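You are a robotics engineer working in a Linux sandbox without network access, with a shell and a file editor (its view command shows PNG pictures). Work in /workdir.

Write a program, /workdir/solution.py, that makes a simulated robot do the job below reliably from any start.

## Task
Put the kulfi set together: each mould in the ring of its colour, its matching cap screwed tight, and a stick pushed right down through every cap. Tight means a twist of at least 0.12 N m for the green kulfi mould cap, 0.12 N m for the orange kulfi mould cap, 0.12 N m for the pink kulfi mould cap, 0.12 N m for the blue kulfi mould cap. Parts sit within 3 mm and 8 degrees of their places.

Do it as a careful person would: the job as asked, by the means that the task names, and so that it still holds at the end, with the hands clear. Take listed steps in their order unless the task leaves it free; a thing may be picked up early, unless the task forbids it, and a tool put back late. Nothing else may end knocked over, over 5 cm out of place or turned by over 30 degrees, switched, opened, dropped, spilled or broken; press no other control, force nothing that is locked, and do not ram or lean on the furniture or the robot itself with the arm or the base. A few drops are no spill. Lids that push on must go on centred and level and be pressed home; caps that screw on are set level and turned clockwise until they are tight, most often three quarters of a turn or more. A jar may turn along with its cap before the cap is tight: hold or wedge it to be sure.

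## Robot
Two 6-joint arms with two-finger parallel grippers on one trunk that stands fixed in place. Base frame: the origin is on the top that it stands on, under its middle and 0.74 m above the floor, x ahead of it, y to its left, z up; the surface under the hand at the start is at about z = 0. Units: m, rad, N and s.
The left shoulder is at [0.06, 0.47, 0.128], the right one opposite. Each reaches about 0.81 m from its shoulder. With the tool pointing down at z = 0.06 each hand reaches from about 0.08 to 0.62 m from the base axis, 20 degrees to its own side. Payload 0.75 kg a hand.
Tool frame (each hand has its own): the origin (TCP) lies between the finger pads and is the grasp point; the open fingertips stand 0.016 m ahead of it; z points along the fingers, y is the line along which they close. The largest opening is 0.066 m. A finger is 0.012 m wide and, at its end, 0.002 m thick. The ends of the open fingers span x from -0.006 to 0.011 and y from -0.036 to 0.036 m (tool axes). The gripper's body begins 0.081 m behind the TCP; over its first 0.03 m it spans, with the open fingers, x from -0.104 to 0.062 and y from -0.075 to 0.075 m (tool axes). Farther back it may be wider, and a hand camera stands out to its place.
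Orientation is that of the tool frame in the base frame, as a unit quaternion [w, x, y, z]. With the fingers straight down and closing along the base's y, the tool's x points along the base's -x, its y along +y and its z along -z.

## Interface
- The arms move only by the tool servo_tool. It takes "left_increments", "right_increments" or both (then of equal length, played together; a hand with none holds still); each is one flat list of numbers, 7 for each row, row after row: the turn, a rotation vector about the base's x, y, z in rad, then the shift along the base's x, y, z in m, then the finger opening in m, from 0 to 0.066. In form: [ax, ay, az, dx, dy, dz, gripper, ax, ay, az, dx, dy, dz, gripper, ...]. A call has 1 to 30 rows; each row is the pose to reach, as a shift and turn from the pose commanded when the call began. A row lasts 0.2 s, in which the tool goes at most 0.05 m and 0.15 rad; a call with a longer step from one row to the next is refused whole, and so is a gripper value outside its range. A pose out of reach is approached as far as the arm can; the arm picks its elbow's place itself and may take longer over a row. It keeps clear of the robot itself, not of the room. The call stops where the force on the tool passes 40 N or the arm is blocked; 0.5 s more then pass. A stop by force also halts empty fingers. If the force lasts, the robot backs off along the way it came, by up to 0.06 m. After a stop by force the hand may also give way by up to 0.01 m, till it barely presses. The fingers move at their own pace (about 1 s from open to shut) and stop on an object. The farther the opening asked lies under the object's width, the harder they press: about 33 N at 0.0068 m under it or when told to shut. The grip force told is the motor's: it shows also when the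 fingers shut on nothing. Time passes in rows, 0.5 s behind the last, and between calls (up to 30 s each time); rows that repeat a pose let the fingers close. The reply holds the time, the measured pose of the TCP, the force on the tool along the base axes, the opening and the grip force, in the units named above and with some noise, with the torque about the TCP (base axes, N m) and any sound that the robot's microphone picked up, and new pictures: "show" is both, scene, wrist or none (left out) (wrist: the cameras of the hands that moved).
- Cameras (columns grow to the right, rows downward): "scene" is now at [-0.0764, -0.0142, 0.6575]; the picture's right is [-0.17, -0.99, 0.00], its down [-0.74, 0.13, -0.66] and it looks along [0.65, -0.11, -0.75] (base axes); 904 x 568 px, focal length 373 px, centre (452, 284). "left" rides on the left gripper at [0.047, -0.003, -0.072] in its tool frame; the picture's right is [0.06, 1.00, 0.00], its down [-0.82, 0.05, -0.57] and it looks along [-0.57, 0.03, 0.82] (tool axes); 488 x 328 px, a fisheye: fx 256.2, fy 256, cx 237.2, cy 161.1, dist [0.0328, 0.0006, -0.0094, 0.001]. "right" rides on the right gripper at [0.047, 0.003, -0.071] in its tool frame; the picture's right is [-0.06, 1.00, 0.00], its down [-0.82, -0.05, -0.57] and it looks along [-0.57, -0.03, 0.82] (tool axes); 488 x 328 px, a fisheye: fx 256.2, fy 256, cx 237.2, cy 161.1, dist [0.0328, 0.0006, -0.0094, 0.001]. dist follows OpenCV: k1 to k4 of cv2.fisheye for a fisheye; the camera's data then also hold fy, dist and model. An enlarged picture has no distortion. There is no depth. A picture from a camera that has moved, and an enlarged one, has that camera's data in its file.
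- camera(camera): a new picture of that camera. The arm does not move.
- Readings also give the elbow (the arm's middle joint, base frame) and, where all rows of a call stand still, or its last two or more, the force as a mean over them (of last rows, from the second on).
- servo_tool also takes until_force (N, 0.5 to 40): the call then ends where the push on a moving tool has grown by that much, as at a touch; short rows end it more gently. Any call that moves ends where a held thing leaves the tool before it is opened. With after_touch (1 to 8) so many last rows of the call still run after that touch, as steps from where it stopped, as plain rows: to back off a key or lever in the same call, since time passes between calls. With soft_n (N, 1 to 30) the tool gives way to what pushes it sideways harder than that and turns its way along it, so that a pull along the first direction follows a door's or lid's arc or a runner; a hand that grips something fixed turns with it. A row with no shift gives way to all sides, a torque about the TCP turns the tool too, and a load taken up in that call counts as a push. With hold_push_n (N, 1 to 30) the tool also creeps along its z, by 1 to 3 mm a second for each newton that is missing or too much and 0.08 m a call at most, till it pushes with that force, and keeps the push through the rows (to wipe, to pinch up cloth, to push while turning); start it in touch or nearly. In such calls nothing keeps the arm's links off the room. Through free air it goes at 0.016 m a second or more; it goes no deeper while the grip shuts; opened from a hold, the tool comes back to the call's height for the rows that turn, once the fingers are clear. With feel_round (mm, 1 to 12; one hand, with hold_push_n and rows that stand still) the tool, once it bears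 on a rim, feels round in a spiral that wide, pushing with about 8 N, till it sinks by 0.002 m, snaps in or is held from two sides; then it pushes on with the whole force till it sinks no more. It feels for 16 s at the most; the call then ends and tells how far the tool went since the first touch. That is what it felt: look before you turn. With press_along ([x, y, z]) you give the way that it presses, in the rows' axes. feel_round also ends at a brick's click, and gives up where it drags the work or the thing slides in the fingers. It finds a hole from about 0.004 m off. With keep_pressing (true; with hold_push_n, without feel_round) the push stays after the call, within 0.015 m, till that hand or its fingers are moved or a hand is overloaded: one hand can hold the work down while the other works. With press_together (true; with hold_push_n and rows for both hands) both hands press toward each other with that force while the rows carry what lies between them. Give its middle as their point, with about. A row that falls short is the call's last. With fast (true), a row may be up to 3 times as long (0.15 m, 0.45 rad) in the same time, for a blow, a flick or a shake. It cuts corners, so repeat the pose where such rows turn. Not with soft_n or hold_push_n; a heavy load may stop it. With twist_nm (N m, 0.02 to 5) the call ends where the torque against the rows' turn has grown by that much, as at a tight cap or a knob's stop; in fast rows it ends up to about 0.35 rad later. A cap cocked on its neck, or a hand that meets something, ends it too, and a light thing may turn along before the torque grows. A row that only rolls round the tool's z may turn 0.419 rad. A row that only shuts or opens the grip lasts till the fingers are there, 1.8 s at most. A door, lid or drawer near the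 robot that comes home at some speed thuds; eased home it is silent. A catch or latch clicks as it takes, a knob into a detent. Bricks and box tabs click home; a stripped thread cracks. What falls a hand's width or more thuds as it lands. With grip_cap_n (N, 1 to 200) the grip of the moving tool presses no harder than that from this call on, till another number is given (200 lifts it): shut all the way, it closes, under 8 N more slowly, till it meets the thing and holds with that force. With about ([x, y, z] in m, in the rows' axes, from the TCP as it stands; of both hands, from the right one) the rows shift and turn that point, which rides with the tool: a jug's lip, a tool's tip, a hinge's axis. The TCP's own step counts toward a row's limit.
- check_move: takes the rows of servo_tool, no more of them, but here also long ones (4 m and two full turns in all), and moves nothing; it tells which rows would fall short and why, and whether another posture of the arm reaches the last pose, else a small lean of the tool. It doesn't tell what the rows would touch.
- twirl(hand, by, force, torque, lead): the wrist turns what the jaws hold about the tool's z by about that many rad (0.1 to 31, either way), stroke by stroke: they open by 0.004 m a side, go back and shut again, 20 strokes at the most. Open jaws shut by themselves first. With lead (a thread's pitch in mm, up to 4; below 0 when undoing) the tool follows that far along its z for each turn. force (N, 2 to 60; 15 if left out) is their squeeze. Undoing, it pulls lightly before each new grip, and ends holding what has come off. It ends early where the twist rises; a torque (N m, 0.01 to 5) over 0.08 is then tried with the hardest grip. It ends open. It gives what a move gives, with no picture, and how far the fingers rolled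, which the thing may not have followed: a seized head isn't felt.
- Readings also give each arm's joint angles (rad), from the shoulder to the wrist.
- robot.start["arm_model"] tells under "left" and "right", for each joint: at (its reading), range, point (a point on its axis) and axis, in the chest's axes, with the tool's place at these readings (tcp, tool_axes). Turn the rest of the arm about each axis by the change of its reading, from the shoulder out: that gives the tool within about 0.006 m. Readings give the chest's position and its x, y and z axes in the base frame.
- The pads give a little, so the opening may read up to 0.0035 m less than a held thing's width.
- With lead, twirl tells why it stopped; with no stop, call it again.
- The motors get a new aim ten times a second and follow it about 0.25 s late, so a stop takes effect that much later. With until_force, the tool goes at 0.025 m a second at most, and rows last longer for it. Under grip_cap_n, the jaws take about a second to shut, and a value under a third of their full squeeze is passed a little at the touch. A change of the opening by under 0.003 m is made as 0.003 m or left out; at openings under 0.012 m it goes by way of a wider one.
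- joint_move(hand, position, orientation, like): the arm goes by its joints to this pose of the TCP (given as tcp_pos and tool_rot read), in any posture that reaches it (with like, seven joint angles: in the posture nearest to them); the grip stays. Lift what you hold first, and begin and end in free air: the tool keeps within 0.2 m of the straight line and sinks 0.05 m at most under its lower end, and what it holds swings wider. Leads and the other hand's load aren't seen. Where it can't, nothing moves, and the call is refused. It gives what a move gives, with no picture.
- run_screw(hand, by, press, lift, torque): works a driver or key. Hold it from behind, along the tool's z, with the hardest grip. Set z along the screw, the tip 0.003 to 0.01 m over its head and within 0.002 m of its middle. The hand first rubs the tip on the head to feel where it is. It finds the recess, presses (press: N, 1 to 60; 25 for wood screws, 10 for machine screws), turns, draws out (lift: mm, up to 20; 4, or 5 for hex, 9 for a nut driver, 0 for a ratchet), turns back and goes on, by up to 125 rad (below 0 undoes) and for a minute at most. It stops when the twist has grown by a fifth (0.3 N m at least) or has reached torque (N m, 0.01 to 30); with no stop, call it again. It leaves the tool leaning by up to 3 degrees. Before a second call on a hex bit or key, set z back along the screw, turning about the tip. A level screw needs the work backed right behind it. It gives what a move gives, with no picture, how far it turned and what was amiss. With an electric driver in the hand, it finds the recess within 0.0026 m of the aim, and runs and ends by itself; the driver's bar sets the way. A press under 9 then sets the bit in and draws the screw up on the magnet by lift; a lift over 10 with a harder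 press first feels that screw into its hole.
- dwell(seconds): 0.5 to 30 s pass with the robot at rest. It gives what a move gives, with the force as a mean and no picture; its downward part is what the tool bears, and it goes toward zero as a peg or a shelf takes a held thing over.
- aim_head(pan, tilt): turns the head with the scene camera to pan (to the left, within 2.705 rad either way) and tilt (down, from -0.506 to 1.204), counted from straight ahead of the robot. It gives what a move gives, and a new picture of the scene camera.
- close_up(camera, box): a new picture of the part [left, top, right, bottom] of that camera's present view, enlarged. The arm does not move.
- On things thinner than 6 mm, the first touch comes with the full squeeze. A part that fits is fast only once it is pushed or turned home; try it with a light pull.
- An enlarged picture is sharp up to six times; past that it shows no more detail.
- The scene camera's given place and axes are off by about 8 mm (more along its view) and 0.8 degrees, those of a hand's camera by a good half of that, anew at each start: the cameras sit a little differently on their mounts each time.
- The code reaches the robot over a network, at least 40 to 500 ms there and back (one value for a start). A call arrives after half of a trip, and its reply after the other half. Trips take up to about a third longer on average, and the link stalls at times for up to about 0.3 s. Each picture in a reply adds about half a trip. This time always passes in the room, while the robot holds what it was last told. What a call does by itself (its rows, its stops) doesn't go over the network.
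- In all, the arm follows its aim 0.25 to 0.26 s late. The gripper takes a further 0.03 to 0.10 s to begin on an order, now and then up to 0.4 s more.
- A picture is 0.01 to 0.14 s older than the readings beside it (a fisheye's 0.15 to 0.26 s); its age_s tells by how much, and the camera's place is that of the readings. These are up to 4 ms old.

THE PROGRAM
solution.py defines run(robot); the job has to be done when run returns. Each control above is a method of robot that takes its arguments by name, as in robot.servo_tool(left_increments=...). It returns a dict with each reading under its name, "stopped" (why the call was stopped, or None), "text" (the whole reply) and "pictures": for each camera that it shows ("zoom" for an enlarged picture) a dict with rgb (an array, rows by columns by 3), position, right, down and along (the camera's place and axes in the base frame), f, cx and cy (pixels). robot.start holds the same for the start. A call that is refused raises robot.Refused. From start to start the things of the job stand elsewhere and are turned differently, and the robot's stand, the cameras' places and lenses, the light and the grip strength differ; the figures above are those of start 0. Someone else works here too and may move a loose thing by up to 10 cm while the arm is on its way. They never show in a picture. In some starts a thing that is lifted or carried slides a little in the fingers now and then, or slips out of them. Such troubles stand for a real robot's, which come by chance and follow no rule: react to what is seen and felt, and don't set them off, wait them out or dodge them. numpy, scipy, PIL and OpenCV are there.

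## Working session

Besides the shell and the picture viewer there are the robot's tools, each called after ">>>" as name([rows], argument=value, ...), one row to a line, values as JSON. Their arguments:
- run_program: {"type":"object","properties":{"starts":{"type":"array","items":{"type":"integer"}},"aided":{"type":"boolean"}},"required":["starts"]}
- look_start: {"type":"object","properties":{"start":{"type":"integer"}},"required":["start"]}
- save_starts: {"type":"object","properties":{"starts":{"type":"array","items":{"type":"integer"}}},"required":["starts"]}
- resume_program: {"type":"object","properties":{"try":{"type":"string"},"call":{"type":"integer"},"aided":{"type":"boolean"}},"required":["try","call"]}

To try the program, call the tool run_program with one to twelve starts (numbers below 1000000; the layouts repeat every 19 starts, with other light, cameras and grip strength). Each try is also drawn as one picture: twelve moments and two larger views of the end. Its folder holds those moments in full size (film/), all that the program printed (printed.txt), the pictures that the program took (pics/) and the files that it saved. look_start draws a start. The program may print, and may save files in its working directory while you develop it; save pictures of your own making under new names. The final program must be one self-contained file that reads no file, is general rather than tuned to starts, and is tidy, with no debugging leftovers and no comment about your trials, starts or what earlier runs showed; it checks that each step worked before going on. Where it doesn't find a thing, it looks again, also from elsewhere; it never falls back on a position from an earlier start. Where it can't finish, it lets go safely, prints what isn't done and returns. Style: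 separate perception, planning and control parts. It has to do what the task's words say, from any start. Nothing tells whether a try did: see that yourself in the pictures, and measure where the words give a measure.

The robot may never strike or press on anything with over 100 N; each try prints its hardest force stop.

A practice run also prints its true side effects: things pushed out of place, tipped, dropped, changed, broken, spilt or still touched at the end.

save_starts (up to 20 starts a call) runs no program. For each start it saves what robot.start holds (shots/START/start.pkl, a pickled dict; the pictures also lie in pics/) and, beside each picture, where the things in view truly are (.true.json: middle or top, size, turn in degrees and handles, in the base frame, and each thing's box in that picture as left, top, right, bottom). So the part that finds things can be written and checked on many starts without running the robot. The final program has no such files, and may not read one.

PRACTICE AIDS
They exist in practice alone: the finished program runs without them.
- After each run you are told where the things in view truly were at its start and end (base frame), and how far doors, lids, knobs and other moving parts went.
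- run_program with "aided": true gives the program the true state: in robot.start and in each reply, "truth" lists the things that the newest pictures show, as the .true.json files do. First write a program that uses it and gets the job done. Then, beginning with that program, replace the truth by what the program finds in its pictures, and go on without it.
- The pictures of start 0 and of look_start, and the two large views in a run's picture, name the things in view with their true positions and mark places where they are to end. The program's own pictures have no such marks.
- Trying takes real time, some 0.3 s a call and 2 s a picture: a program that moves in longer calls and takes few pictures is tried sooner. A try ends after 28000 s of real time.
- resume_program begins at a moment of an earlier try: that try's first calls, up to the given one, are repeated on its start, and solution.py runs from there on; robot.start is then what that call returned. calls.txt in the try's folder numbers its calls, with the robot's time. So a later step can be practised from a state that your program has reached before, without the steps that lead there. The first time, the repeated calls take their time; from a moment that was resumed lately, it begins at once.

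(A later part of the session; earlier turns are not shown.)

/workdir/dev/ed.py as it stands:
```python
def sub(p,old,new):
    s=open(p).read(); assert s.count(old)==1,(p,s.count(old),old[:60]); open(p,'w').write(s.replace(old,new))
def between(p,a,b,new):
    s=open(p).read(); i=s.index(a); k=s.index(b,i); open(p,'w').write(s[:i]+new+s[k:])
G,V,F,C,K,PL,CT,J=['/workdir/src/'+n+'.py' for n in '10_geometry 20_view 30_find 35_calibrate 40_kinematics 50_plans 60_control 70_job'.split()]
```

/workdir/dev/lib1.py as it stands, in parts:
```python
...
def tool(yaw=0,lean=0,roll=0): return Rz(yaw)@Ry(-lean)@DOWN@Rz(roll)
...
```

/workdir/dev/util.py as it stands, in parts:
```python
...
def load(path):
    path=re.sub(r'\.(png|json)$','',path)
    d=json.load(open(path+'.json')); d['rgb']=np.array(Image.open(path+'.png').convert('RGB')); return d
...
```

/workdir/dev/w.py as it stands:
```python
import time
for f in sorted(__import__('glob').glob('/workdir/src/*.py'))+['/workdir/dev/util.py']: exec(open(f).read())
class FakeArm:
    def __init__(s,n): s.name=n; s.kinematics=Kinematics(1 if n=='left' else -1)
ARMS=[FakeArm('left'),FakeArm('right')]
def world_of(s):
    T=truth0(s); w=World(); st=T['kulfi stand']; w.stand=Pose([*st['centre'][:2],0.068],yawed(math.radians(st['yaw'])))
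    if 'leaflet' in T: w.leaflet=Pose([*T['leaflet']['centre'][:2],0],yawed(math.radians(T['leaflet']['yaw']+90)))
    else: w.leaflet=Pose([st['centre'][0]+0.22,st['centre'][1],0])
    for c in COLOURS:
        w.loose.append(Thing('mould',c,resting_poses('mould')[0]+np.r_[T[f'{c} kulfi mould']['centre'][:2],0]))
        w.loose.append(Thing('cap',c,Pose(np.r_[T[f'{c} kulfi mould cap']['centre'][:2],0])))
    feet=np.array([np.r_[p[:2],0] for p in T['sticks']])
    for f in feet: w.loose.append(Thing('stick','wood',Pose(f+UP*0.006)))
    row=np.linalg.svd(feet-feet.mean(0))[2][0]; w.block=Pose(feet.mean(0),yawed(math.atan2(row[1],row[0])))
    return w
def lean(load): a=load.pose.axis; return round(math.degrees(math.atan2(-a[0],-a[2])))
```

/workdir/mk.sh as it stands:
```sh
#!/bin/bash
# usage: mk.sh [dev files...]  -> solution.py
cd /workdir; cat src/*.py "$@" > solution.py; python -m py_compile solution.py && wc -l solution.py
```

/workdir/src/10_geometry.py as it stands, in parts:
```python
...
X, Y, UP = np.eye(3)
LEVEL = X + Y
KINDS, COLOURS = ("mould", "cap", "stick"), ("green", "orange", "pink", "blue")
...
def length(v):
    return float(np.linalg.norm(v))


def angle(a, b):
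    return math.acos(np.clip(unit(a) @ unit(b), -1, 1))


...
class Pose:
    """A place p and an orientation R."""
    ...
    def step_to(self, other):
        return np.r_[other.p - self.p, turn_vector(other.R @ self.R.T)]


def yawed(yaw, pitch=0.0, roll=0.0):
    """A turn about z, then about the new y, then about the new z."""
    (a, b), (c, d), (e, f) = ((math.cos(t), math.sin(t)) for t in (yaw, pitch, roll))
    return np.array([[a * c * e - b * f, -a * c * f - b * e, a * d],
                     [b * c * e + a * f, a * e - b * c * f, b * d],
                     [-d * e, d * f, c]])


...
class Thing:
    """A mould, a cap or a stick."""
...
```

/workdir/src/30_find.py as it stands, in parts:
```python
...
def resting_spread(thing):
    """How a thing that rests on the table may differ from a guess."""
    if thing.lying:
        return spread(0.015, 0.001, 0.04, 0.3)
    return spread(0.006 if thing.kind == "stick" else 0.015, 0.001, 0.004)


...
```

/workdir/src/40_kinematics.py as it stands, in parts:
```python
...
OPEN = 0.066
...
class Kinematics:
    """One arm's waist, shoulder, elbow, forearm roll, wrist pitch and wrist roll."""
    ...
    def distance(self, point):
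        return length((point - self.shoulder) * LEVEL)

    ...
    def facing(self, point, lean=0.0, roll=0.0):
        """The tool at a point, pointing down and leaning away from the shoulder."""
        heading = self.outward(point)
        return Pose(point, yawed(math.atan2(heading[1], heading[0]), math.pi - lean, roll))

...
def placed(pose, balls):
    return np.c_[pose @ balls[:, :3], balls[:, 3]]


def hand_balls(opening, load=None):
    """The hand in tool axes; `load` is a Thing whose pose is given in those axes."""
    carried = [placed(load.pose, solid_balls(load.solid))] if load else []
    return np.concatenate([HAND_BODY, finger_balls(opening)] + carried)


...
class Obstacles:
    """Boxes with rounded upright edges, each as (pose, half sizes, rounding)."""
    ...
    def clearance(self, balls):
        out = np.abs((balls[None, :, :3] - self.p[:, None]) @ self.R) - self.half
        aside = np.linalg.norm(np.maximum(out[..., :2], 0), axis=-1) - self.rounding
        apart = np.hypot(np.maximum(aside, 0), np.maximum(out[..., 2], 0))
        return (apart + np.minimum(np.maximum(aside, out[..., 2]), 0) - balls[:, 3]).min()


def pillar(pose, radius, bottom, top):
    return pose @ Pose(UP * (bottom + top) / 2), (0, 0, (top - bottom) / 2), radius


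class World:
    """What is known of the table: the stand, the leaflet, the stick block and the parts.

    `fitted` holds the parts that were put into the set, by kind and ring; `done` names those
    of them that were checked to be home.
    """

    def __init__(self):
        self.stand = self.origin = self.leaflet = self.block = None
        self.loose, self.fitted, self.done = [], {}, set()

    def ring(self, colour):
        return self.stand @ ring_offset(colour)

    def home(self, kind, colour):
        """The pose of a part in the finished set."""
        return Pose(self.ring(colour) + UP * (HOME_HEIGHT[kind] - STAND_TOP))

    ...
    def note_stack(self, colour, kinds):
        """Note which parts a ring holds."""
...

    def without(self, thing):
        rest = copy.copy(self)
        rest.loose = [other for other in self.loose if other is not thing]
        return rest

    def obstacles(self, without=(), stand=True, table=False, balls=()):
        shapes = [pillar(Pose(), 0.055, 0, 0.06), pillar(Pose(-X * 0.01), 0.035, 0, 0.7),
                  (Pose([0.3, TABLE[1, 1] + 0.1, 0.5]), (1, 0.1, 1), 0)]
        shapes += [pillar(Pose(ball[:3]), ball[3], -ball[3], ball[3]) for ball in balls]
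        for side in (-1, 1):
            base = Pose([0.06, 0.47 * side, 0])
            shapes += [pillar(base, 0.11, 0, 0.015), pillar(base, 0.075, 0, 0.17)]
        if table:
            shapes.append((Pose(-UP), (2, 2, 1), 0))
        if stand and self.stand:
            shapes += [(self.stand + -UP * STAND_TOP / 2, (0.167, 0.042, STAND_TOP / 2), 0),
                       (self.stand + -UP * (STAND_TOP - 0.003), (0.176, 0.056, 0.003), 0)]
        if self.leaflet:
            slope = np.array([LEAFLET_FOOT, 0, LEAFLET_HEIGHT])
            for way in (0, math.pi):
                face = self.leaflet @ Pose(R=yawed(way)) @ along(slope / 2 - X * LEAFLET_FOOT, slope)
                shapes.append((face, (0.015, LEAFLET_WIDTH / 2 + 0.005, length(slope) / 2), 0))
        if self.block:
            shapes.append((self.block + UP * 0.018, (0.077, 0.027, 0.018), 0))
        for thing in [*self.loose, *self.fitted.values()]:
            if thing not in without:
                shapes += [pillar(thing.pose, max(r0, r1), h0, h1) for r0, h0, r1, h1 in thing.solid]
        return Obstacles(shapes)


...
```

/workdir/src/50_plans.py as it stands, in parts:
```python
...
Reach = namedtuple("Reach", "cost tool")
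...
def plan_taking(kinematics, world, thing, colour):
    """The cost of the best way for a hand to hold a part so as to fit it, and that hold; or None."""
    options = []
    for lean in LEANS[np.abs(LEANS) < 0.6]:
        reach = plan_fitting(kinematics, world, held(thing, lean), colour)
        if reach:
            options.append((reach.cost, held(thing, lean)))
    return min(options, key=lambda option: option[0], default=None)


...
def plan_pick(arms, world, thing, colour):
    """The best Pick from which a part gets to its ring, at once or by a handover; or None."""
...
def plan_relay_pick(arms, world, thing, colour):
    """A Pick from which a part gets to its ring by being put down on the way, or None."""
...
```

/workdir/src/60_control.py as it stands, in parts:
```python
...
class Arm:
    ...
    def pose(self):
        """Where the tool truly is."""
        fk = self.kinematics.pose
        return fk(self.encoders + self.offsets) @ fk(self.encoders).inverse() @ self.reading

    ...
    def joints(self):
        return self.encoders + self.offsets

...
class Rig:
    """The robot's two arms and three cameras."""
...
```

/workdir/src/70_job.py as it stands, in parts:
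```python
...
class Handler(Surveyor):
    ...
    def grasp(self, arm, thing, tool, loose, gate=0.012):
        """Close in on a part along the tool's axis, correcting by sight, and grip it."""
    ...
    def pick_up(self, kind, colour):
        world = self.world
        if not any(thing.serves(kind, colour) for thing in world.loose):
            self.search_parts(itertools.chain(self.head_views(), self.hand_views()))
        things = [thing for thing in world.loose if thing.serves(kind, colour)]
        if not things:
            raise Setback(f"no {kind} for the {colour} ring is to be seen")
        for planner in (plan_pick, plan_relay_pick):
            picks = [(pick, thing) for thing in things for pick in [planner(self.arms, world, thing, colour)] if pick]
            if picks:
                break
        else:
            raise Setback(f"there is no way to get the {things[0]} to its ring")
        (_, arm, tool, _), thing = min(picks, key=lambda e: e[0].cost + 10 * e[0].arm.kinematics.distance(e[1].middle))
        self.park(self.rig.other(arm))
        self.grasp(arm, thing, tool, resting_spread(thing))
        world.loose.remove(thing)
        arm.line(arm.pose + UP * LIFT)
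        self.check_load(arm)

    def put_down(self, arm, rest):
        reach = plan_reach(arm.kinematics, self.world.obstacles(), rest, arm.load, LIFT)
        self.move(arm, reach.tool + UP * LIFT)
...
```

```bash
cd /workdir; for d in runs/028_start*; do echo "== $d"; grep -E "Setback|setback in|CRASH|ABORT|Not done|put together|Stopped|LET GO|force on the tool" $d/printed.txt | cut -c1-200; done
```

```text
== runs/028_start80
#354 (setback in) fit_cap grasp ['fit_cap', 'start_cap', 'fetch', 'pick_up', 'grasp']
Setback: the orange cap is not where it was
   # 409 servo_tool ['stopped in row 8 (right hand): the force on the tool passed its limit at 40 N (the readings are from after the stop); the commanded pose is now the measured one']
#409 (setback in) fit_cap aim_along ['fit_cap', 'tighten_cap', '<genexpr>', '<genexpr>', 'twist_cap', 'roll', 'aim_along']
Setback: stopped in row 8 (right hand): the force on the tool passed its limit at 40 N (the readings are from after the stop); the commanded pose is now the measured one
The kulfi set is put together
== runs/028_start81
#320 (setback in) fit_cap aim_along ['fit_cap', 'start_cap', 'fetch', 'pass_on', 'put_down', 'move', 'travel', 'travel', 'glide', 'aim_along']
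Setback: stopped in row 6 (right hand): the held thing left the tool; the commanded pose is now the measured one
#529 (setback in) fit_cap grasp ['fit_cap', 'start_cap', 'fetch', 'pick_up', 'grasp']
Setback: the blue cap is not where it was
The kulfi set is put together
== runs/028_start82
The kulfi set is put together
== runs/028_start83
The kulfi set is put together
== runs/028_start84
#188 (setback in) fit_mould aim_along ['fit_mould', 'seat_mould', 'fetch', 'pass_on', 'hand_over', 'move', 'travel', 'travel', 'glide', 'aim_along']
Setback: stopped in row 7 (left hand): the held thing left the tool; the commanded pose is now the measured one
The kulfi set is put together
== runs/028_start85
The kulfi set is put together
== runs/028_start86
#347 (setback in) fit_cap aim_along ['fit_cap', 'start_cap', 'fetch', 'pick_up', 'grasp', 'line', 'glide', 'aim_along']
Setback: the right arm fell short
#362 (setback in) fit_cap aim_along ['fit_cap', 'start_cap', 'fetch', 'pick_up', 'grasp', 'line', 'glide', 'aim_along']
Setback: the right arm fell short
#652 (setback in) fit_cap aim_along ['fit_cap', 'start_cap', 'fetch', 'pick_up', 'grasp', 'line', 'glide', 'aim_along']
Setback: the right arm fell short
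The kulfi set is put together
== runs/028_start87
The kulfi set is put together
== runs/028_start89
#523 (setback in) fit_cap grasp ['fit_cap', 'start_cap', 'fetch', 'pick_up', 'grasp']
Setback: the blue cap is not where it was
The kulfi set is put together
== runs/028_start90
#317 (setback in) fit_cap grasp ['fit_cap', 'start_cap', 'fetch', 'pick_up', 'grasp']
Setback: the green cap is not where it was
The kulfi set is put together
== runs/028_start92
#412 (setback in) fit_cap aim_along ['fit_cap', 'start_cap', 'fetch', 'pick_up', 'grasp', 'line', 'glide', 'aim_along']
Setback: the right arm fell short
#427 (setback in) fit_cap aim_along ['fit_cap', 'start_cap', 'fetch', 'pick_up', 'grasp', 'line', 'glide', 'aim_along']
Setback: the right arm fell short
#642 (setback in) fit_cap aim_along ['fit_cap', 'start_cap', 'fetch', 'pick_up', 'grasp', 'line', 'glide', 'aim_along']
Setback: the right arm fell short
#657 (setback in) fit_cap aim_along ['fit_cap', 'start_cap', 'fetch', 'pick_up', 'grasp', 'line', 'glide', 'aim_along']
Setback: the right arm fell short
#672 (setback in) fit_cap aim_along ['fit_cap', 'start_cap', 'fetch', 'pick_up', 'grasp', 'line', 'glide', 'aim_along']
Setback: the right arm fell short
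#687 (setback in) fit_cap aim_along ['fit_cap', 'start_cap', 'fetch', 'pick_up', 'grasp', 'line', 'glide', 'aim_along']
Setback: the right arm fell short
ABORTED
== runs/028_start93
#357 (setback in) fit_cap aim_along ['fit_cap', 'start_cap', 'fetch', 'pick_up', 'grasp', 'line', 'glide', 'aim_along']
Setback: the right arm fell short
#372 (setback in) fit_cap aim_along ['fit_cap', 'start_cap', 'fetch', 'pick_up', 'grasp', 'line', 'glide', 'aim_along']
Setback: the right arm fell short
#671 (setback in) fit_cap aim_along ['fit_cap', 'start_cap', 'fetch', 'pick_up', 'grasp', 'line', 'glide', 'aim_along']
Setback: the right arm fell short
#686 (setback in) fit_cap aim_along ['fit_cap', 'start_cap', 'fetch', 'pick_up', 'grasp', 'line', 'glide', 'aim_along']
Setback: the right arm fell short
#701 (setback in) fit_cap aim_along ['fit_cap', 'start_cap', 'fetch', 'pick_up', 'grasp', 'line', 'glide', 'aim_along']
Setback: the right arm fell short
#716 (setback in) fit_cap aim_along ['fit_cap', 'start_cap', 'fetch', 'pick_up', 'grasp', 'line', 'glide', 'aim_along']
Setback: the right arm fell short
ABORTED
```

```bash
cd /workdir; for s in 92:412 93:357 86:347; do n=${s#*:}; grep -B6 -A3 "^#$n (setback" runs/028_start${s%:*}/printed.txt | cut -c1-420; echo; done; cat > /tmp/a.py <<'E'
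exec(open('/workdir/dev/w.py').read())
for s,n in ((92,412),(93,357),(86,347),(86,652)):
    L=pickle.load(open(f'/workdir/runs/028_start{s}/log.pkl','rb')); K=Kinematics(-1)
    for k in (n-3,n-1,n):
        e=L[k-1]; print(s,k,e[0],'aim',e[4]['right'],'q',np.delete(e[2]['right_joint angles'],2) if 'right_joint angles' in e[2] else '', e[2].get('right_tcp_pos'))
    print(L[n-1][2]['text'][:700] if s==92 else '')
E
python /tmp/a.py
```

```text
#402   stack blue {'mould': [0.4, -0.8, 0.0]}
#403 parts ['ws^232,-58', 'ws^221,-91', 'ws^211,-127', 'ws^200,-162', 'pc^157,-362', 'bc^182,256'] done 6 fitted 6 leaflet [588. -96.   0.] [0.579, -0.101, 0.133] block [ 215.9 -106.5    0. ]
#403 ==== DO fit_cap pink t 829.0 real 2991
#408   see pink cap OK moved [ 0.7  1.7 -1.3] turn 0.0 sup 0.15 share 1.00 err ([-0.8, -0.7, -3.1], 'tilt', 0.2, 0)
#411   see pink cap OK moved [ 0.  -0.1  0.6] turn 0.1 sup 0.14 share 1.00 err ([-0.8, -0.8, -2.5], 'tilt', 0.1, 0)
   # 412 servo_tool ["right hand out of reach, approached as far as the arm can: row 2 (row 2: the arm would meet the robot's body; short by 0.005 m and 0.0 rad)"]
#412 (setback in) fit_cap aim_along ['fit_cap', 'start_cap', 'fetch', 'pick_up', 'grasp', 'line', 'glide', 'aim_along']
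Setback: the right arm fell short
#412 withdraw
#417 checkpoint 417

#348   stack blue {'mould': [0.6, 0.0, 0.0]}
#349 parts ['ws^223,-136', 'ws^226,-64', 'ws^227,-27', 'ws^224,-100', 'oc^183,-374', 'pc^231,-209', 'bc^312,294'] done 5 fitted 5 leaflet [628. -96.   0.] [0.625, -0.102, 0.133] block [221.9 -79.6   0. ]
#349 ==== DO fit_cap orange t 612.4 real 2232
#353   see orange cap OK moved [ 1.7  0.9 -1.2] turn 0.1 sup 0.14 share 1.00 err ([2.0, 0.2, -3.2], 'tilt', 0.3, 0)
#356   see orange cap OK moved [-0.2  0.   1.1] turn 0.1 sup 0.14 share 1.00 err ([1.8, 0.3, -2.1], 'tilt', 0.3, 0)
   # 357 servo_tool ["right hand out of reach, approached as far as the arm can: row 2 (row 2: the arm would meet the robot's body; short by 0.007 m and 0.0 rad)"]
#357 (setback in) fit_cap aim_along ['fit_cap', 'start_cap', 'fetch', 'pick_up', 'grasp', 'line', 'glide', 'aim_along']
Setback: the right arm fell short
#357 withdraw
#362 checkpoint 362

#338   stack blue {'mould': [1.4, -1.0, 0.0]}
#339 parts ['ws^184,-139', 'ws^185,-103', 'ws^186,-66', 'ws^189,-30', 'oc^211,-462', 'pc^170,-306', 'bc^139,255'] done 5 fitted 5 leaflet [604.   0.   0.] [0.6, 0.004, 0.133] block [185.1 -82.8   0. ]
#339 ==== DO fit_cap orange t 566.0 real 2069
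#343   see orange cap OK moved [-1.2  4.  -1.9] turn 0.1 sup 0.14 share 1.00 err ([-0.3, 1.7, -3.3], 'tilt', 0.2, 0)
#346   see orange cap OK moved [ 0.3 -0.5  1.4] turn 0.1 sup 0.14 share 1.00 err ([0.0, 1.2, -1.8], 'tilt', 0.3, 0)
   # 347 servo_tool ["right hand out of reach, approached as far as the arm can: row 3 (row 3: the arm would meet the robot's body; short by 0.003 m and 0.0 rad)"]
#347 (setback in) fit_cap aim_along ['fit_cap', 'start_cap', 'fetch', 'pick_up', 'grasp', 'line', 'glide', 'aim_along']
Setback: the right arm fell short
#347 withdraw
#352 checkpoint 352

92 409 servo_tool aim [ 0.8449 -0.5275  2.6885 -0.0091  0.9599  0.3732] q [ 0.845 -0.529  2.693 -0.014  0.96   0.377] [0.1626, -0.3572, 0.0495]
92 411 camera aim [ 0.8449 -0.5275  2.6885 -0.0091  0.9599  0.3732] q  None
92 412 servo_tool aim [ 0.8343 -0.4101  2.7516 -0.0062  0.7863  0.3654] q [ 0.843 -0.496  2.716 -0.009  0.901  0.37 ] [0.1627, -0.357, 0.0393]
time_s: 846.8
left_tcp_pos: [0.2898, 0.4347, 0.3043]
left_tool_rot: [0.112, 0.117, 0.987, 0.009]
left_force: [-0.4, 0.4, 0.5]
left_wrist_torque: [0.0, -0.01, 0.01]
left_finger_gap: 0.0361
left_finger_force: 0.1
left_joint angles: [0.182, -0.531, 0.0, 1.824, -0.033, 1.627, -0.061]
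left_elbow: [-0.039, 0.4878, 0.417]
right_tcp_pos: [0.1627, -0.357, 0.0393]
right_tool_rot: [0.011, -0.237, 0.971, 0.003]
right_force: [-0.8, 0.4, 2.4]
right_wrist_torque: [-0.1, 0.03, -0.07]
right_finger_gap: 0.066
right_finger_force: 0.0
right_joint angles: [0.843, -0.496, 0.0, 2.716, -0.009, 0.901, 0.37]
right_elbow: [-0.0, -0.5369, 0.42]
right hand out of reach, approached as far as the arm can: row 2 (row 2: th
93 354 servo_tool aim [ 0.6389 -0.4914  2.6692  0.0278  0.9531  0.4627] q [ 0.63  -0.496  2.672  0.03   0.956  0.452] [0.185, -0.3728, 0.0499]
93 356 camera aim [ 0.6389 -0.4914  2.6692  0.0278  0.9531  0.4627] q  None
93 357 servo_tool aim [ 0.6415 -0.3778  2.7294  0.0295  0.7863  0.4611] q [ 0.63  -0.468  2.691  0.03   0.909  0.452] [0.1851, -0.3729, 0.0409]

86 344 servo_tool aim [ 0.0908 -0.5145  2.6832 -0.0261  0.9653 -0.3058] q [ 0.096 -0.522  2.686 -0.031  0.967 -0.295] [0.2128, -0.4603, 0.0505]
86 346 camera aim [ 0.0908 -0.5145  2.6832 -0.0261  0.9653 -0.3058] q  None
86 347 servo_tool aim [ 0.0779 -0.3971  2.7406 -0.0177  0.7965 -0.3196] q [ 0.091 -0.456  2.726 -0.024  0.862 -0.307] [0.2122, -0.4599, 0.0304]

86 649 servo_tool aim [ 0.0894 -0.5113  2.6812 -0.0236  0.9648 -0.3311] q [ 0.08  -0.513  2.686 -0.026  0.962 -0.337] [0.2132, -0.4619, 0.0494]
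86 651 camera aim [ 0.0894 -0.5113  2.6812 -0.0236  0.9648 -0.3311] q  None
86 652 servo_tool aim [ 0.0885 -0.4001  2.7382 -0.0179  0.798  -0.3453] q [ 0.086 -0.459  2.707 -0.026  0.89  -0.333] [0.2149, -0.4607, 0.0357]
```

```bash
cd /workdir; cat > dev/map_body.py <<'E'


import pickle
def run(robot):
    rig=Rig(robot); out=[]
    for name in ('right','left'):
        arm=rig.arms[name]; K=arm.kinematics; origin=arm.reading
        grid=itertools.product((0.12,0.14,0.16,0.18,0.20),(0,0.8,1.5),(-0.3,0,0.3,0.6),(0,0.8,-0.8,1.57,-1.57,2.7)) if name=='right' else itertools.product((0.14,0.16,0.18),(0,0.8),(0,0.3),(0,1.57,-1.57,2.7))
        for d,h,lean,roll in grid:
            p=K.shoulder*LEVEL+yawed(-h*K.side)[:,0]*d
            zs=np.linspace(0.155,0.015,29); poses=[K.facing(p+UP*z,lean,roll) for z in zs]
            mid=K.facing(K.shoulder*LEVEL+yawed(-h*K.side)[:,0]*0.25+UP*0.2,0,roll/2)
            flat=[]
            for P in [mid]+poses:
                s=origin.step_to(P); flat+=[*s[3:],*s[:3],0.066]
            try: t=robot.check_move(**{name+'_increments':[float(v) for v in flat]})['text']
            except robot.Refused as e: t='REFUSED '+str(e)
            out.append((name,d,h,lean,roll,t))
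            if len(out)<4: print(out[-1])
    pickle.dump(out,open('map.pkl','wb'))
E
./mk.sh dev/map_body.py
```

```text
2040 solution.py
```

>>> run_program(starts=[93], aided=true)

```text
start 93: the program ran to its end; ended at 76 s after 408 calls; force stops 0; side effects: none; picture: runs/029_start93/film.png
truly, at the start (base frame, m): kulfi stand middle [0.377, -0.054, 0.034], turned -100.0 degrees; green kulfi mould middle [0.395, -0.29, 0.051], turned -121.0 degrees; kulfi stick middle [0.226, -0.028, 0.079], turned -92.0 degrees; orange kulfi mould middle [0.451, 0.215, 0.051], turned -122.0 degrees; kulfi stick middle [0.225, -0.064, 0.079], turned -92.0 degrees; pink kulfi mould middle [0.419, 0.295, 0.051], turned -103.0 degrees; kulfi stick middle [0.224, -0.1, 0.079], turned -92.0 degrees; blue kulfi mould middle [0.443, -0.381, 0.051], turned -54.0 degrees; kulfi stick middle [0.223, -0.136, 0.079], turned -92.0 degrees; green kulfi mould cap middle [0.245, 0.212, 0.01], turned -104.0 degrees; orange kulfi mould cap middle [0.183, -0.374, 0.01], turned -136.0 degrees; pink kulfi mould cap middle [0.232, -0.209, 0.01], turned -46.0 degrees; blue kulfi mould cap middle [0.313, 0.292, 0.01], turned -15.0 degrees; stick block middle [0.223, -0.08, 0.018], turned -92.0 degrees; leaflet middle [0.625, -0.102, 0.133], turned -80.0 degrees
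truly, at the end (base frame, m): kulfi stand middle [0.377, -0.054, 0.034], turned -100.0 degrees; green kulfi mould middle [0.395, -0.29, 0.051], turned -121.0 degrees; kulfi stick middle [0.226, -0.028, 0.079], turned -92.0 degrees; orange kulfi mould middle [0.451, 0.215, 0.051], turned -122.0 degrees; kulfi stick middle [0.225, -0.064, 0.079], turned -92.0 degrees; pink kulfi mould middle [0.419, 0.295, 0.051], turned -103.0 degrees; kulfi stick middle [0.224, -0.1, 0.079], turned -92.0 degrees; blue kulfi mould middle [0.443, -0.381, 0.051], turned -54.0 degrees; kulfi stick middle [0.223, -0.136, 0.079], turned -92.0 degrees; green kulfi mould cap middle [0.245, 0.212, 0.01], turned -104.0 degrees; orange kulfi mould cap middle [0.183, -0.374, 0.01], turned -136.0 degrees; pink kulfi mould cap middle [0.232, -0.209, 0.01], turned -46.0 degrees; blue kulfi mould cap middle [0.313, 0.292, 0.01], turned -15.0 degrees; stick block middle [0.223, -0.08, 0.018], turned -92.0 degrees; leaflet middle [0.625, -0.102, 0.133], turned -80.0 degrees
('right', 0.12, 0, -0.3, 0, "right hand would fall short: row 16, 17, 18, 19, 20, 21, 22, 23, 24, 25, 26, 27, 28, 29, 30 (row 16: the arm would meet the robot's body; short by 0.005 m and 0.0 rad; no clear posture reaches the last pose from here; it does with the tool turned by [0.0, 0.524, 0.017] rad about the base axes)")
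('right', 0.12, 0, -0.3, 0.8, "right hand would fall short: row 17, 18, 19, 20, 21, 22, 23, 24, 25, 26, 27, 28, 29, 30 (row 17: the arm would meet the robot's body; short by 0.006 m and 0.0 rad; no clear posture reaches the last pose from here)")
('right', 0.12, 0, -0.3, -0.8, "right hand would fall short: row 17, 18, 19, 20, 21, 22, 23, 24, 25, 26, 27, 28, 29, 30 (row 17: the arm would meet the robot's body; short by 0.003 m and 0.0 rad; no clear posture reaches the last pose from here)")
```

```bash
cd /workdir; cat > /tmp/a.py <<'E'
exec(open('/workdir/dev/w.py').read())
out=pickle.load(open('/workdir/runs/029_start93/map.pkl','rb'))
zs=np.r_[0.2,np.linspace(0.155,0.015,29)]
T={}
why=Counter()
for name,d,h,lean,roll,t in out:
    m=re.search(r'fall short: row (\d+)',t)
    w=re.search(r'\(row \d+: ([^;]*)',t); why[w and w[1]]+=1
    T[name,h,lean,d,roll]=int(zs[int(m[1])-1]*1e3) if m else ('R' if 'REFUSED' in t else '-')
print(why)
for name,rolls,hs,ls,ds in (('right',(0,0.8,-0.8,1.57,-1.57,2.7),(0,0.8,1.5),(-0.3,0,0.3,0.6),(0.12,0.14,0.16,0.18,0.20)),('left',(0,1.57,-1.57,2.7),(0,0.8),(0,0.3),(0.14,0.16,0.18))):
  print(name,'rolls',rolls,'| headings',hs)
  for lean in ls:
    for d in ds: print(f'lean {lean:4} d {d:4}',' | '.join(' '.join(f'{T[name,h,lean,d,r]:>4}' for r in rolls) for h in hs))
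E
python /tmp/a.py
```

```text
Counter({"the arm would meet the robot's body": 272, None: 127, 'joint 6 at its end (1 is at the shoulder)': 6, "the arm can't take that pose from this posture": 3})
right rolls (0, 0.8, -0.8, 1.57, -1.57, 2.7) | headings (0, 0.8, 1.5)
lean -0.3 d 0.12   84   80   80   75   75   80 |   84   80   75   75   75   80 |   84   84   80   80   80   84
lean -0.3 d 0.14    -   80   75   75   75    - |    -   80   75   75   75    - |    -   35   80   80   80    -
lean -0.3 d 0.16    -    -    -    -    -    - |    -    -    -   35   19    - |    -    -    -    -    -    -
lean -0.3 d 0.18    -    -    -    -    -    - |    -    -    -    -    -    - |    -    -    -    -    -    -
lean -0.3 d  0.2    -    -    -    -    -    - |    -    -    -    -    -    - |    -    -    -    -    -    -
lean    0 d 0.12   84   90   84   90   84   84 |   84   84   84   84   84   84 |   75   90   90   90   90   90
lean    0 d 0.14    -   90   84   90   84   54 |    -   84   84   84   84   35 |    -   60   90   90   90   60
lean    0 d 0.16    -   50   39   54   50    - |    -   54   35   65   65    - |    -   24   45   54   50    -
lean    0 d 0.18    -    -    -    -    -    - |    -    -    -    -    -    - |    -    -    -    -    -    -
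lean    0 d  0.2    -    -    -    -    -    - |    -    -    -    -    -    - |    -    -    -    -    -    -
lean  0.3 d 0.12   75   95   95   95   95  100 |   80   95   95   95   95  100 |   75  100  100  100  100  100
lean  0.3 d 0.14   39   90   84   90   90   84 |   39   95   84   95   95   84 |   39   75   90   95   95   84
lean  0.3 d 0.16   19   69   60   69   69   60 |   15   69   60   75   75   60 |   19   54   65   75   69   60
lean  0.3 d 0.18   19   50   39   45   45   35 |   15   50   39   54   50   35 |   19   19   45   50   39   35
lean  0.3 d  0.2    -    -    -   24   19    - |    -    -    -   24   19    - |    -    -    -   30   24    -
lean  0.6 d 0.12  155  105  120  125  110  140 |  100  100  114  155  110  140 |  100  100  114  155  110  140
lean  0.6 d 0.14   75   95   90   95   95  130 |   75   95   90  100  100  130 |   75   84   95  100   95  130
lean  0.6 d 0.16   60   80   75   84   84  114 |   60   80   75   84   84  114 |   60   75   80   84   84  120
lean  0.6 d 0.18   45   69   65   69   69   95 |   39   69   65   75   69   95 |   45   60   69   75   69   95
lean  0.6 d  0.2   39   50   39   54   50   80 |   39   45   35   54   50   80 |   39   39   45   60   54   80
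left rolls (0, 1.57, -1.57, 2.7) | headings (0, 0.8)
lean    0 d 0.14    -   95   95   65 |    -   90   90  155
lean    0 d 0.16    -   54   60    - |    -   69   69  155
lean    0 d 0.18    -    -    -    - |    -    -    -  155
lean  0.3 d 0.14   45  100   95   90 |   45  100  100  155
lean  0.3 d 0.16   24   75   75   54 |   24   80   80  155
lean  0.3 d 0.18   24   50   50   39 |   24   54   60  155
```

```bash
cd /workdir; cat > /tmp/a.py <<'E'
exec(open('/workdir/dev/w.py').read())
out=pickle.load(open('/workdir/runs/029_start93/map.pkl','rb'))
zs=np.r_[0.2,np.linspace(0.155,0.015,29)]
bad,good=[],[]
for name,d,h,lean,roll,t in out:
    K=Kinematics(1 if name=='left' else -1); p=K.shoulder*LEVEL+yawed(-h*K.side)[:,0]*d
    m=re.search(r'fall short: row (\d+)',t)
    if m and 'meet' not in t: continue
    n=int(m[1])-1 if m else 30
    def balls(z):
        P=K.facing(p+UP*z,lean,roll); b=placed(P,hand_balls(OPEN)); b[:,:2]-=K.shoulder[:2]; return b
    if m and n>1: bad.append(((name,d,h,lean,roll,zs[n]),balls(zs[n])))
    if n>1: good.append(((name,d,h,lean,roll,zs[n-1]),balls(zs[n-1])))
for r,top,r2,top2 in ((0.075,0.17,0.11,0.015),(0.075,0.15,0.11,0.015),(0.075,0.13,0.11,0.03),(0.09,0.14,0.11,0.03),(0.09,0.15,0.11,0.03),(0.1,0.15,0.11,0.03),(0.1,0.14,0.11,0.03),(0.1,0.16,0.12,0.03)):
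    O=Obstacles([pillar(Pose(),r,0,top),pillar(Pose(),r2,0,top2)])
    cb=np.array([O.clearance(b) for _,b in bad]); cg=np.array([O.clearance(b) for _,b in good])
    print(r,top,r2,top2,'bad',(np.percentile(cb,[0,10,50,90,100])*1e3).round(),'worst',[bad[i][0] for i in np.argsort(-cb)[:3]])
# logged failures
K=Kinematics(-1)
for q in ([0.843,-0.496,2.716,-0.009,0.901,0.37],[0.63,-0.468,2.691,0.03,0.909,0.452],[0.091,-0.456,2.726,-0.024,0.862,-0.307],[0.086,-0.459,2.707,-0.026,0.89,-0.333]):
    b=placed(K.pose(np.array(q)),hand_balls(OPEN)); b[:,:2]-=K.shoulder[:2]
    print([round(Obstacles([pillar(Pose(),r,0,top)]).clearance(b)*1e3) for r,top in ((0.075,0.17),(0.1,0.15))], K.distance(K.pose(np.array(q)).p))
# nearest loose parts to each shoulder over the layouts
ds=sorted((round(min(a.kinematics.distance(t.middle) for a in ARMS),3),s,str(t)) for s in range(19) for t in world_of(s).loose)
print(ds[:14])
E
python /tmp/a.py
```

```text
0.075 0.17 0.11 0.015 bad [-50. -42. -15.  13.  23.] worst [('right', 0.2, 0.8, 0.3, 1.57, np.float64(0.024999999999999994)), ('right', 0.2, 0.8, 0.3, -1.57, np.float64(0.01999999999999999)), ('right', 0.2, 0, 0.3, -1.57, np.float64(0.01999999999999999))]
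0.075 0.15 0.11 0.015 bad [-43. -34.  -8.  16.  23.] worst [('right', 0.2, 0.8, 0.3, 1.57, np.float64(0.024999999999999994)), ('right', 0.2, 0.8, 0.3, -1.57, np.float64(0.01999999999999999)), ('right', 0.2, 0, 0.3, -1.57, np.float64(0.01999999999999999))]
0.075 0.13 0.11 0.03 bad [-34. -22.  -3.  17.  34.] worst [('right', 0.12, 1.5, -0.3, 0, np.float64(0.08499999999999999)), ('right', 0.12, 0, -0.3, 0, np.float64(0.08499999999999999)), ('right', 0.12, 0.8, -0.3, 0, np.float64(0.08499999999999999))]
0.09 0.14 0.11 0.03 bad [-44. -37. -18.   2.  19.] worst [('right', 0.12, 1.5, -0.3, 0, np.float64(0.08499999999999999)), ('right', 0.12, 0, -0.3, 0, np.float64(0.08499999999999999)), ('right', 0.12, 0.8, -0.3, 0, np.float64(0.08499999999999999))]
0.09 0.15 0.11 0.03 bad [-53. -40. -22.   1.  10.] worst [('right', 0.16, 0.8, -0.3, 1.57, np.float64(0.035)), ('right', 0.12, 1.5, -0.3, 0, np.float64(0.08499999999999999)), ('right', 0.12, 0.8, -0.3, 0, np.float64(0.08499999999999999))]
0.1 0.15 0.11 0.03 bad [-54. -47. -28.  -8.   8.] worst [('right', 0.12, 0, -0.3, 0, np.float64(0.08499999999999999)), ('right', 0.12, 1.5, -0.3, 0, np.float64(0.08499999999999999)), ('right', 0.12, 0.8, -0.3, 0, np.float64(0.08499999999999999))]
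0.1 0.14 0.11 0.03 bad [-52. -43. -22.  -6.  12.] worst [('right', 0.12, 0, -0.3, 0, np.float64(0.08499999999999999)), ('right', 0.12, 1.5, -0.3, 0, np.float64(0.08499999999999999)), ('right', 0.12, 0.8, -0.3, 0, np.float64(0.08499999999999999))]
0.1 0.16 0.12 0.03 bad [-63. -50. -32.  -9.   1.] worst [('right', 0.16, 0.8, -0.3, 1.57, np.float64(0.035)), ('right', 0.12, 0, -0.3, 0, np.float64(0.08499999999999999)), ('right', 0.12, 0.8, -0.3, 0, np.float64(0.08499999999999999))]
[14, -11] 0.15265467510838837
[24, -1] 0.1582282806636665
[15, -10] 0.1529087945070382
[18, -7] 0.15502845958815387
[(0.138, 6, 'orange cap'), (0.148, 16, 'pink cap'), (0.15, 10, 'orange cap'), (0.151, 15, 'pink cap'), (0.156, 17, 'orange cap'), (0.176, 3, 'orange cap'), (0.186, 15, 'orange cap'), (0.189, 1, 'blue cap'), (0.194, 11, 'orange cap'), (0.197, 12, 'orange cap'), (0.198, 4, 'pink cap'), (0.2, 10, 'pink cap'), (0.208, 11, 'pink cap'), (0.213, 3, 'blue cap')]
```

```bash
cd /workdir; cat > /tmp/a.py <<'E'
exec(open('/workdir/dev/w.py').read())
out=pickle.load(open('/workdir/runs/029_start93/map.pkl','rb'))
zs=np.r_[0.2,np.linspace(0.155,0.015,29)]
edge,free=[],[]
for name,d,h,lean,roll,t in out:
    K=Kinematics(1 if name=='left' else -1); p=K.shoulder*LEVEL+yawed(-h*K.side)[:,0]*d
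    m=re.search(r'fall short: row (\d+)',t)
    if m and 'meet' not in t: continue
    n=int(m[1])-1 if m else 30
    P=lambda z:K.facing(p+UP*z,lean,roll)+-K.shoulder*LEVEL
    if m and n>1: edge.append((P(zs[n]+0.0025),(name,d,h,lean,roll)))
    if not m: free+= [P(z) for z in (0.015,0.04,0.07)]
def clear(x,P):
    cx,cz,L,top,R,bx,bz,R2,wz,R3=x
    pts=P@np.array([[cx,-L,cz],[cx,0,cz],[cx,L,cz],[bx,0,bz],[0,0,wz]])
    d=np.hypot(np.hypot(pts[:,0],pts[:,1]),np.maximum(pts[:,2]-top,0))
    return (d-[R,R,R,R2,R3]).min()
def res(x): return np.r_[[clear(x,P) for P,_ in edge],[min(clear(x,P),0) for P in free]]
best=min((least_squares(res,[0,-0.09,0.045,top,0.13,-0.06,-0.11,0.11,-0.1,0.125],loss='soft_l1',f_scale=0.002) for top in (0.06,0.1,0.13)),key=lambda r:r.cost)
print(best.x,(np.percentile(res(best.x)[:len(edge)],[0,5,50,95,100])*1e3).round(1),res(best.x)[len(edge):].min())
r=res(best.x)[:len(edge)]; print([(edge[i][1],round(r[i]*1e3)) for i in np.argsort(-r)[:8]])
K=Kinematics(-1)
for q in ([0.843,-0.496,2.716,-0.009,0.901,0.37],[0.63,-0.468,2.691,0.03,0.909,0.452],[0.091,-0.456,2.726,-0.024,0.862,-0.307],[0.086,-0.459,2.707,-0.026,0.89,-0.333]):
    print(round(clear(best.x,K.pose(np.array(q))+-K.shoulder*LEVEL)*1e3,1))
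E
python /tmp/a.py; grep -n "grasped right orange cap" runs/028_start{82,86}/printed.txt runs/026_start25/printed.txt | cut -c1-170
```

```text
[-0.005  -0.0463  0.0197  0.0022  0.1717 -0.0563 -0.1205  0.0947 -0.1033  0.1499] [-19.9 -12.1   0.5  20.1  26.3] -0.01705757906471178
[(('right', 0.2, 0.8, 0.6, 2.7), 26), (('right', 0.2, 0, 0.6, 2.7), 26), (('right', 0.2, 1.5, 0.6, 2.7), 26), (('right', 0.2, 0.8, 0.6, 0), 24), (('right', 0.2, 1.5, 0.6, 0), 24), (('right', 0.2, 0, 0.6, 0), 24), (('right', 0.16, 1.5, 0.6, 2.7), 24), (('right', 0.14, 0, -0.3, 0.8), 21)]
0.5
3.8
-2.6
1.1
runs/028_start82/printed.txt:204:#372 grasped right orange cap pad [ 1.5  0.  12.3] lean (-16.6, 0.0) gap 0.0512 q [ 0.08 -0.19  2.61  0.02  1.01  0.04] lead [-3.1  2.8  
runs/028_start82/printed.txt:214:#399 grasped right orange cap pad [ 1.1 -0.   9.8] lean (-0.0, -0.2) gap 0.0505 q [ 1.16  0.84  0.96 -0.    1.35 -0.06] lead [  3.2 -12.7
runs/028_start86/printed.txt:427:#669 grasped right orange cap pad [ 1.2 -0.  10.6] lean (0.1, -0.0) gap 0.051 q [ 0.07 -0.4   2.75  0.01  0.79 -0.37] lead [ -0.4 -14.9  
runs/026_start25/printed.txt:189:#276 grasped right orange cap pad [ 2.1 -0.  12.7] lean (-16.6, -0.0) gap 0.0518 q [ 0.13 -0.18  2.64  0.    0.97 -0.01] lead [ 13.9  18.
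runs/026_start25/printed.txt:199:#300 grasped right orange cap pad [ 1.2  0.  10.7] lean (-0.0, 0.2) gap 0.0493 q [ 1.16  0.77  1.12 -0.    1.25 -1.11] lead [  3.4 -10.6 
```

```bash
cd /workdir; python - <<'E'
exec(open('dev/ed.py').read())
sub(K,'''            shapes += [pillar(base, 0.11, 0, 0.015), pillar(base, 0.075, 0, 0.17)]''','''            shapes += [pillar(base, 0.11, 0, 0.015), pillar(base, 0.096, 0.07, 0.165), pillar(base, 0.075, 0, 0.17)]''')
sub(K,'''    of them that were checked to be home.
''','''    of them that were checked to be home. `missed` are the tool's poses in grasps that failed.
''')
sub(K,'self.loose, self.fitted, self.done = [], {}, set()','self.loose, self.fitted, self.done, self.missed = [], {}, set(), []')
sub(K,'''    def without(self, thing):''','''    def has_failed_twice(self, tool):
        return sum(length(tool.p - miss.p) < 0.02 and angle(tool.axis, miss.axis) < 0.1 for miss in self.missed) > 1

    def without(self, thing):''')
sub(PL,'''            if reach:
                yield Reach(reach.cost + 3''','''            if reach and not world.has_failed_twice(reach.tool):
                yield Reach(reach.cost + 3''')
sub(J,'''        self.grasp(arm, thing, tool, resting_spread(thing))
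        world.loose.remove(thing)
''','''        try:
            self.grasp(arm, thing, tool, resting_spread(thing))
        except Setback:
            world.missed.append(tool)
            raise
        world.loose.remove(thing)
''')
E
cat dev/f2.py; cat > /tmp/a.py <<'E'
exec(open('/workdir/dev/w.py').read())
L=pickle.load(open('/workdir/runs/028_start87/log.pkl','rb'))
for e in L[::-1]:
    if e[2].get('truth') and any('cap' in t['name'] for t in e[2]['truth']): print([t for t in e[2]['truth'] if 'cap' in t['name']][0]); break
w=world_of(17); w.loose=[t for t in w.loose if t.kind=='stick']; K=ARMS[1].kinematics; poses=[]
for c in COLOURS: w.note_stack(c,['mould'])
for d in (0.136,0.145,0.155,0.165,0.175,0.185,0.195,0.21):
    row=[]
    for h in (0,0.7,1.4):
        t=Thing('cap','blue',Pose(K.shoulder*LEVEL+yawed(h)[:,0]*d)); w.loose.append(t)
        p=plan_pick(ARMS,w,t,'blue') or plan_relay_pick(ARMS,w,t,'blue'); w.loose.pop()
        row.append(p and (p.arm.name[0],lean(p.load),round(float(p.arm.kinematics.joints(p.tool)[5]),2)))
        if p: poses.append((d,h,p.tool.p,p.tool.R))
    print(d,row)
pickle.dump(poses,open('/tmp/poses.pkl','wb'))
E
python /tmp/a.py
```

```text
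exec(open('/workdir/dev/w.py').read())
for s in map(int,sys.argv[1:]):
    w=world_of(s); t0=time.time(); out=[]
    o=w.origin=w.stand
    for _ in range(3):
        dr=plan_drag(ARMS,w)
        if not dr: break
        st=w.stand; step=dr[1]/10
        for i in range(10):
            lever=st.R@ring_offset(dr[0]); spin=np.cross(lever,step)/(STAND_GYRATION**2+lever@lever); st=st.nudged(np.r_[step-np.cross(spin,lever),spin])
        w.move_stand(st); out.append(f'drag {dr[0]} {dr[1][:2].round(3)} moved {o.step_to(st)[[0,1,5]].round(3)}')
    out.append(str([round(min(a.kinematics.distance(w.ring(c)) for a in ARMS),3) for c in COLOURS]))
    for kind in ('mould','cap','stick'):
        for c in COLOURS:
            if kind=='stick':
                ps=[(plan_pick(ARMS,w,t,c),t) for t in w.loose if t.kind=='stick']; ps=[x for x in ps if x[0]]
                if not ps: out.append('STICKFAIL'); continue
                p,t=min(ps,key=lambda e:e[0].cost + 10 * e[0].arm.kinematics.distance(e[1].middle))
            else:
                t=next(x for x in w.loose if x.kind==kind and x.colour==c); p=plan_pick(ARMS,w,t,c) if os.environ.get('ALL') else None
                if not os.environ.get('ALL'): w.loose.remove(t); t.pose=w.home(kind,c); w.fitted[kind,c]=t; continue
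            d=f'{c[0]}{kind[0]}:'
            if not p:
                for a in sorted(ARMS,key=lambda a:a.kinematics.distance(t.middle)):
                    r=plan_relay(ARMS,a,w,t,[l for _,l in grasps(a.kinematics,w,t)],c)
                    if r: break
                if not r: out.append(d+'FAIL'); continue
                t.pose=r[1]; d+=f'relay{a.name[0]}{lean(r[0])}({t.pose.p[0]:.2f},{t.pose.p[1]:.2f})'; p=plan_pick(ARMS,w,t,c)
            d+=f'{p.arm.name[0].upper()}{lean(p.load)}'
            if not plan_fitting(p.arm.kinematics,w,p.load,c):
                if kind=='stick': p.load.pose=p.load.pose@Pose(UP * STICK_LENGTH, yawed(0, math.pi))
                o=ARMS[1-ARMS.index(p.arm)]; l=plan_taking(o.kinematics,w,t,c)[1]; h=plan_handover(p.arm.kinematics,o.kinematics,w,p.load,l)
                d+=f'>{lean(l)}'+('' if h else 'NOHAND')
            out.append(d+f'[{p.cost:.1f}]'); w.loose.remove(t); t.pose=w.home(kind,c); w.fitted[kind,c]=t
    print(s,*out,round(time.time()-t0),flush=True)
{'name': 'green kulfi mould cap', 'centre': [0.363, 0.011, 0.111], 'size': [0.052, 0.052, 0.02], 'yaw': 44.0, 'tilt': 0, 'foot_top_z': [0.101, 0.121]}
0.136 [('r', -32, 0.0), ('r', -32, 0.0), ('r', -32, 0.0)]
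0.145 [('r', -24, 0.0), ('r', -24, 0.0), ('r', -24, 0.0)]
0.155 [('r', -17, 0.19), ('r', -17, 0.2), ('r', -17, 0.2)]
0.165 [('r', 0, -0.52), ('r', 0, 0.52), ('r', 0, 0.52)]
0.175 [('r', 0, -0.52), ('r', 0, 0.52), ('r', 0, 0.52)]
0.185 [('r', 0, -0.17), ('r', 0, 0.18), ('r', 0, 0.18)]
0.195 [('r', 0, 0.0), ('r', 0, 0.0), ('r', 0, 0.0)]
0.21 [('r', 0, 0.0), ('r', 0, 0.0), ('r', 0, 0.0)]
```

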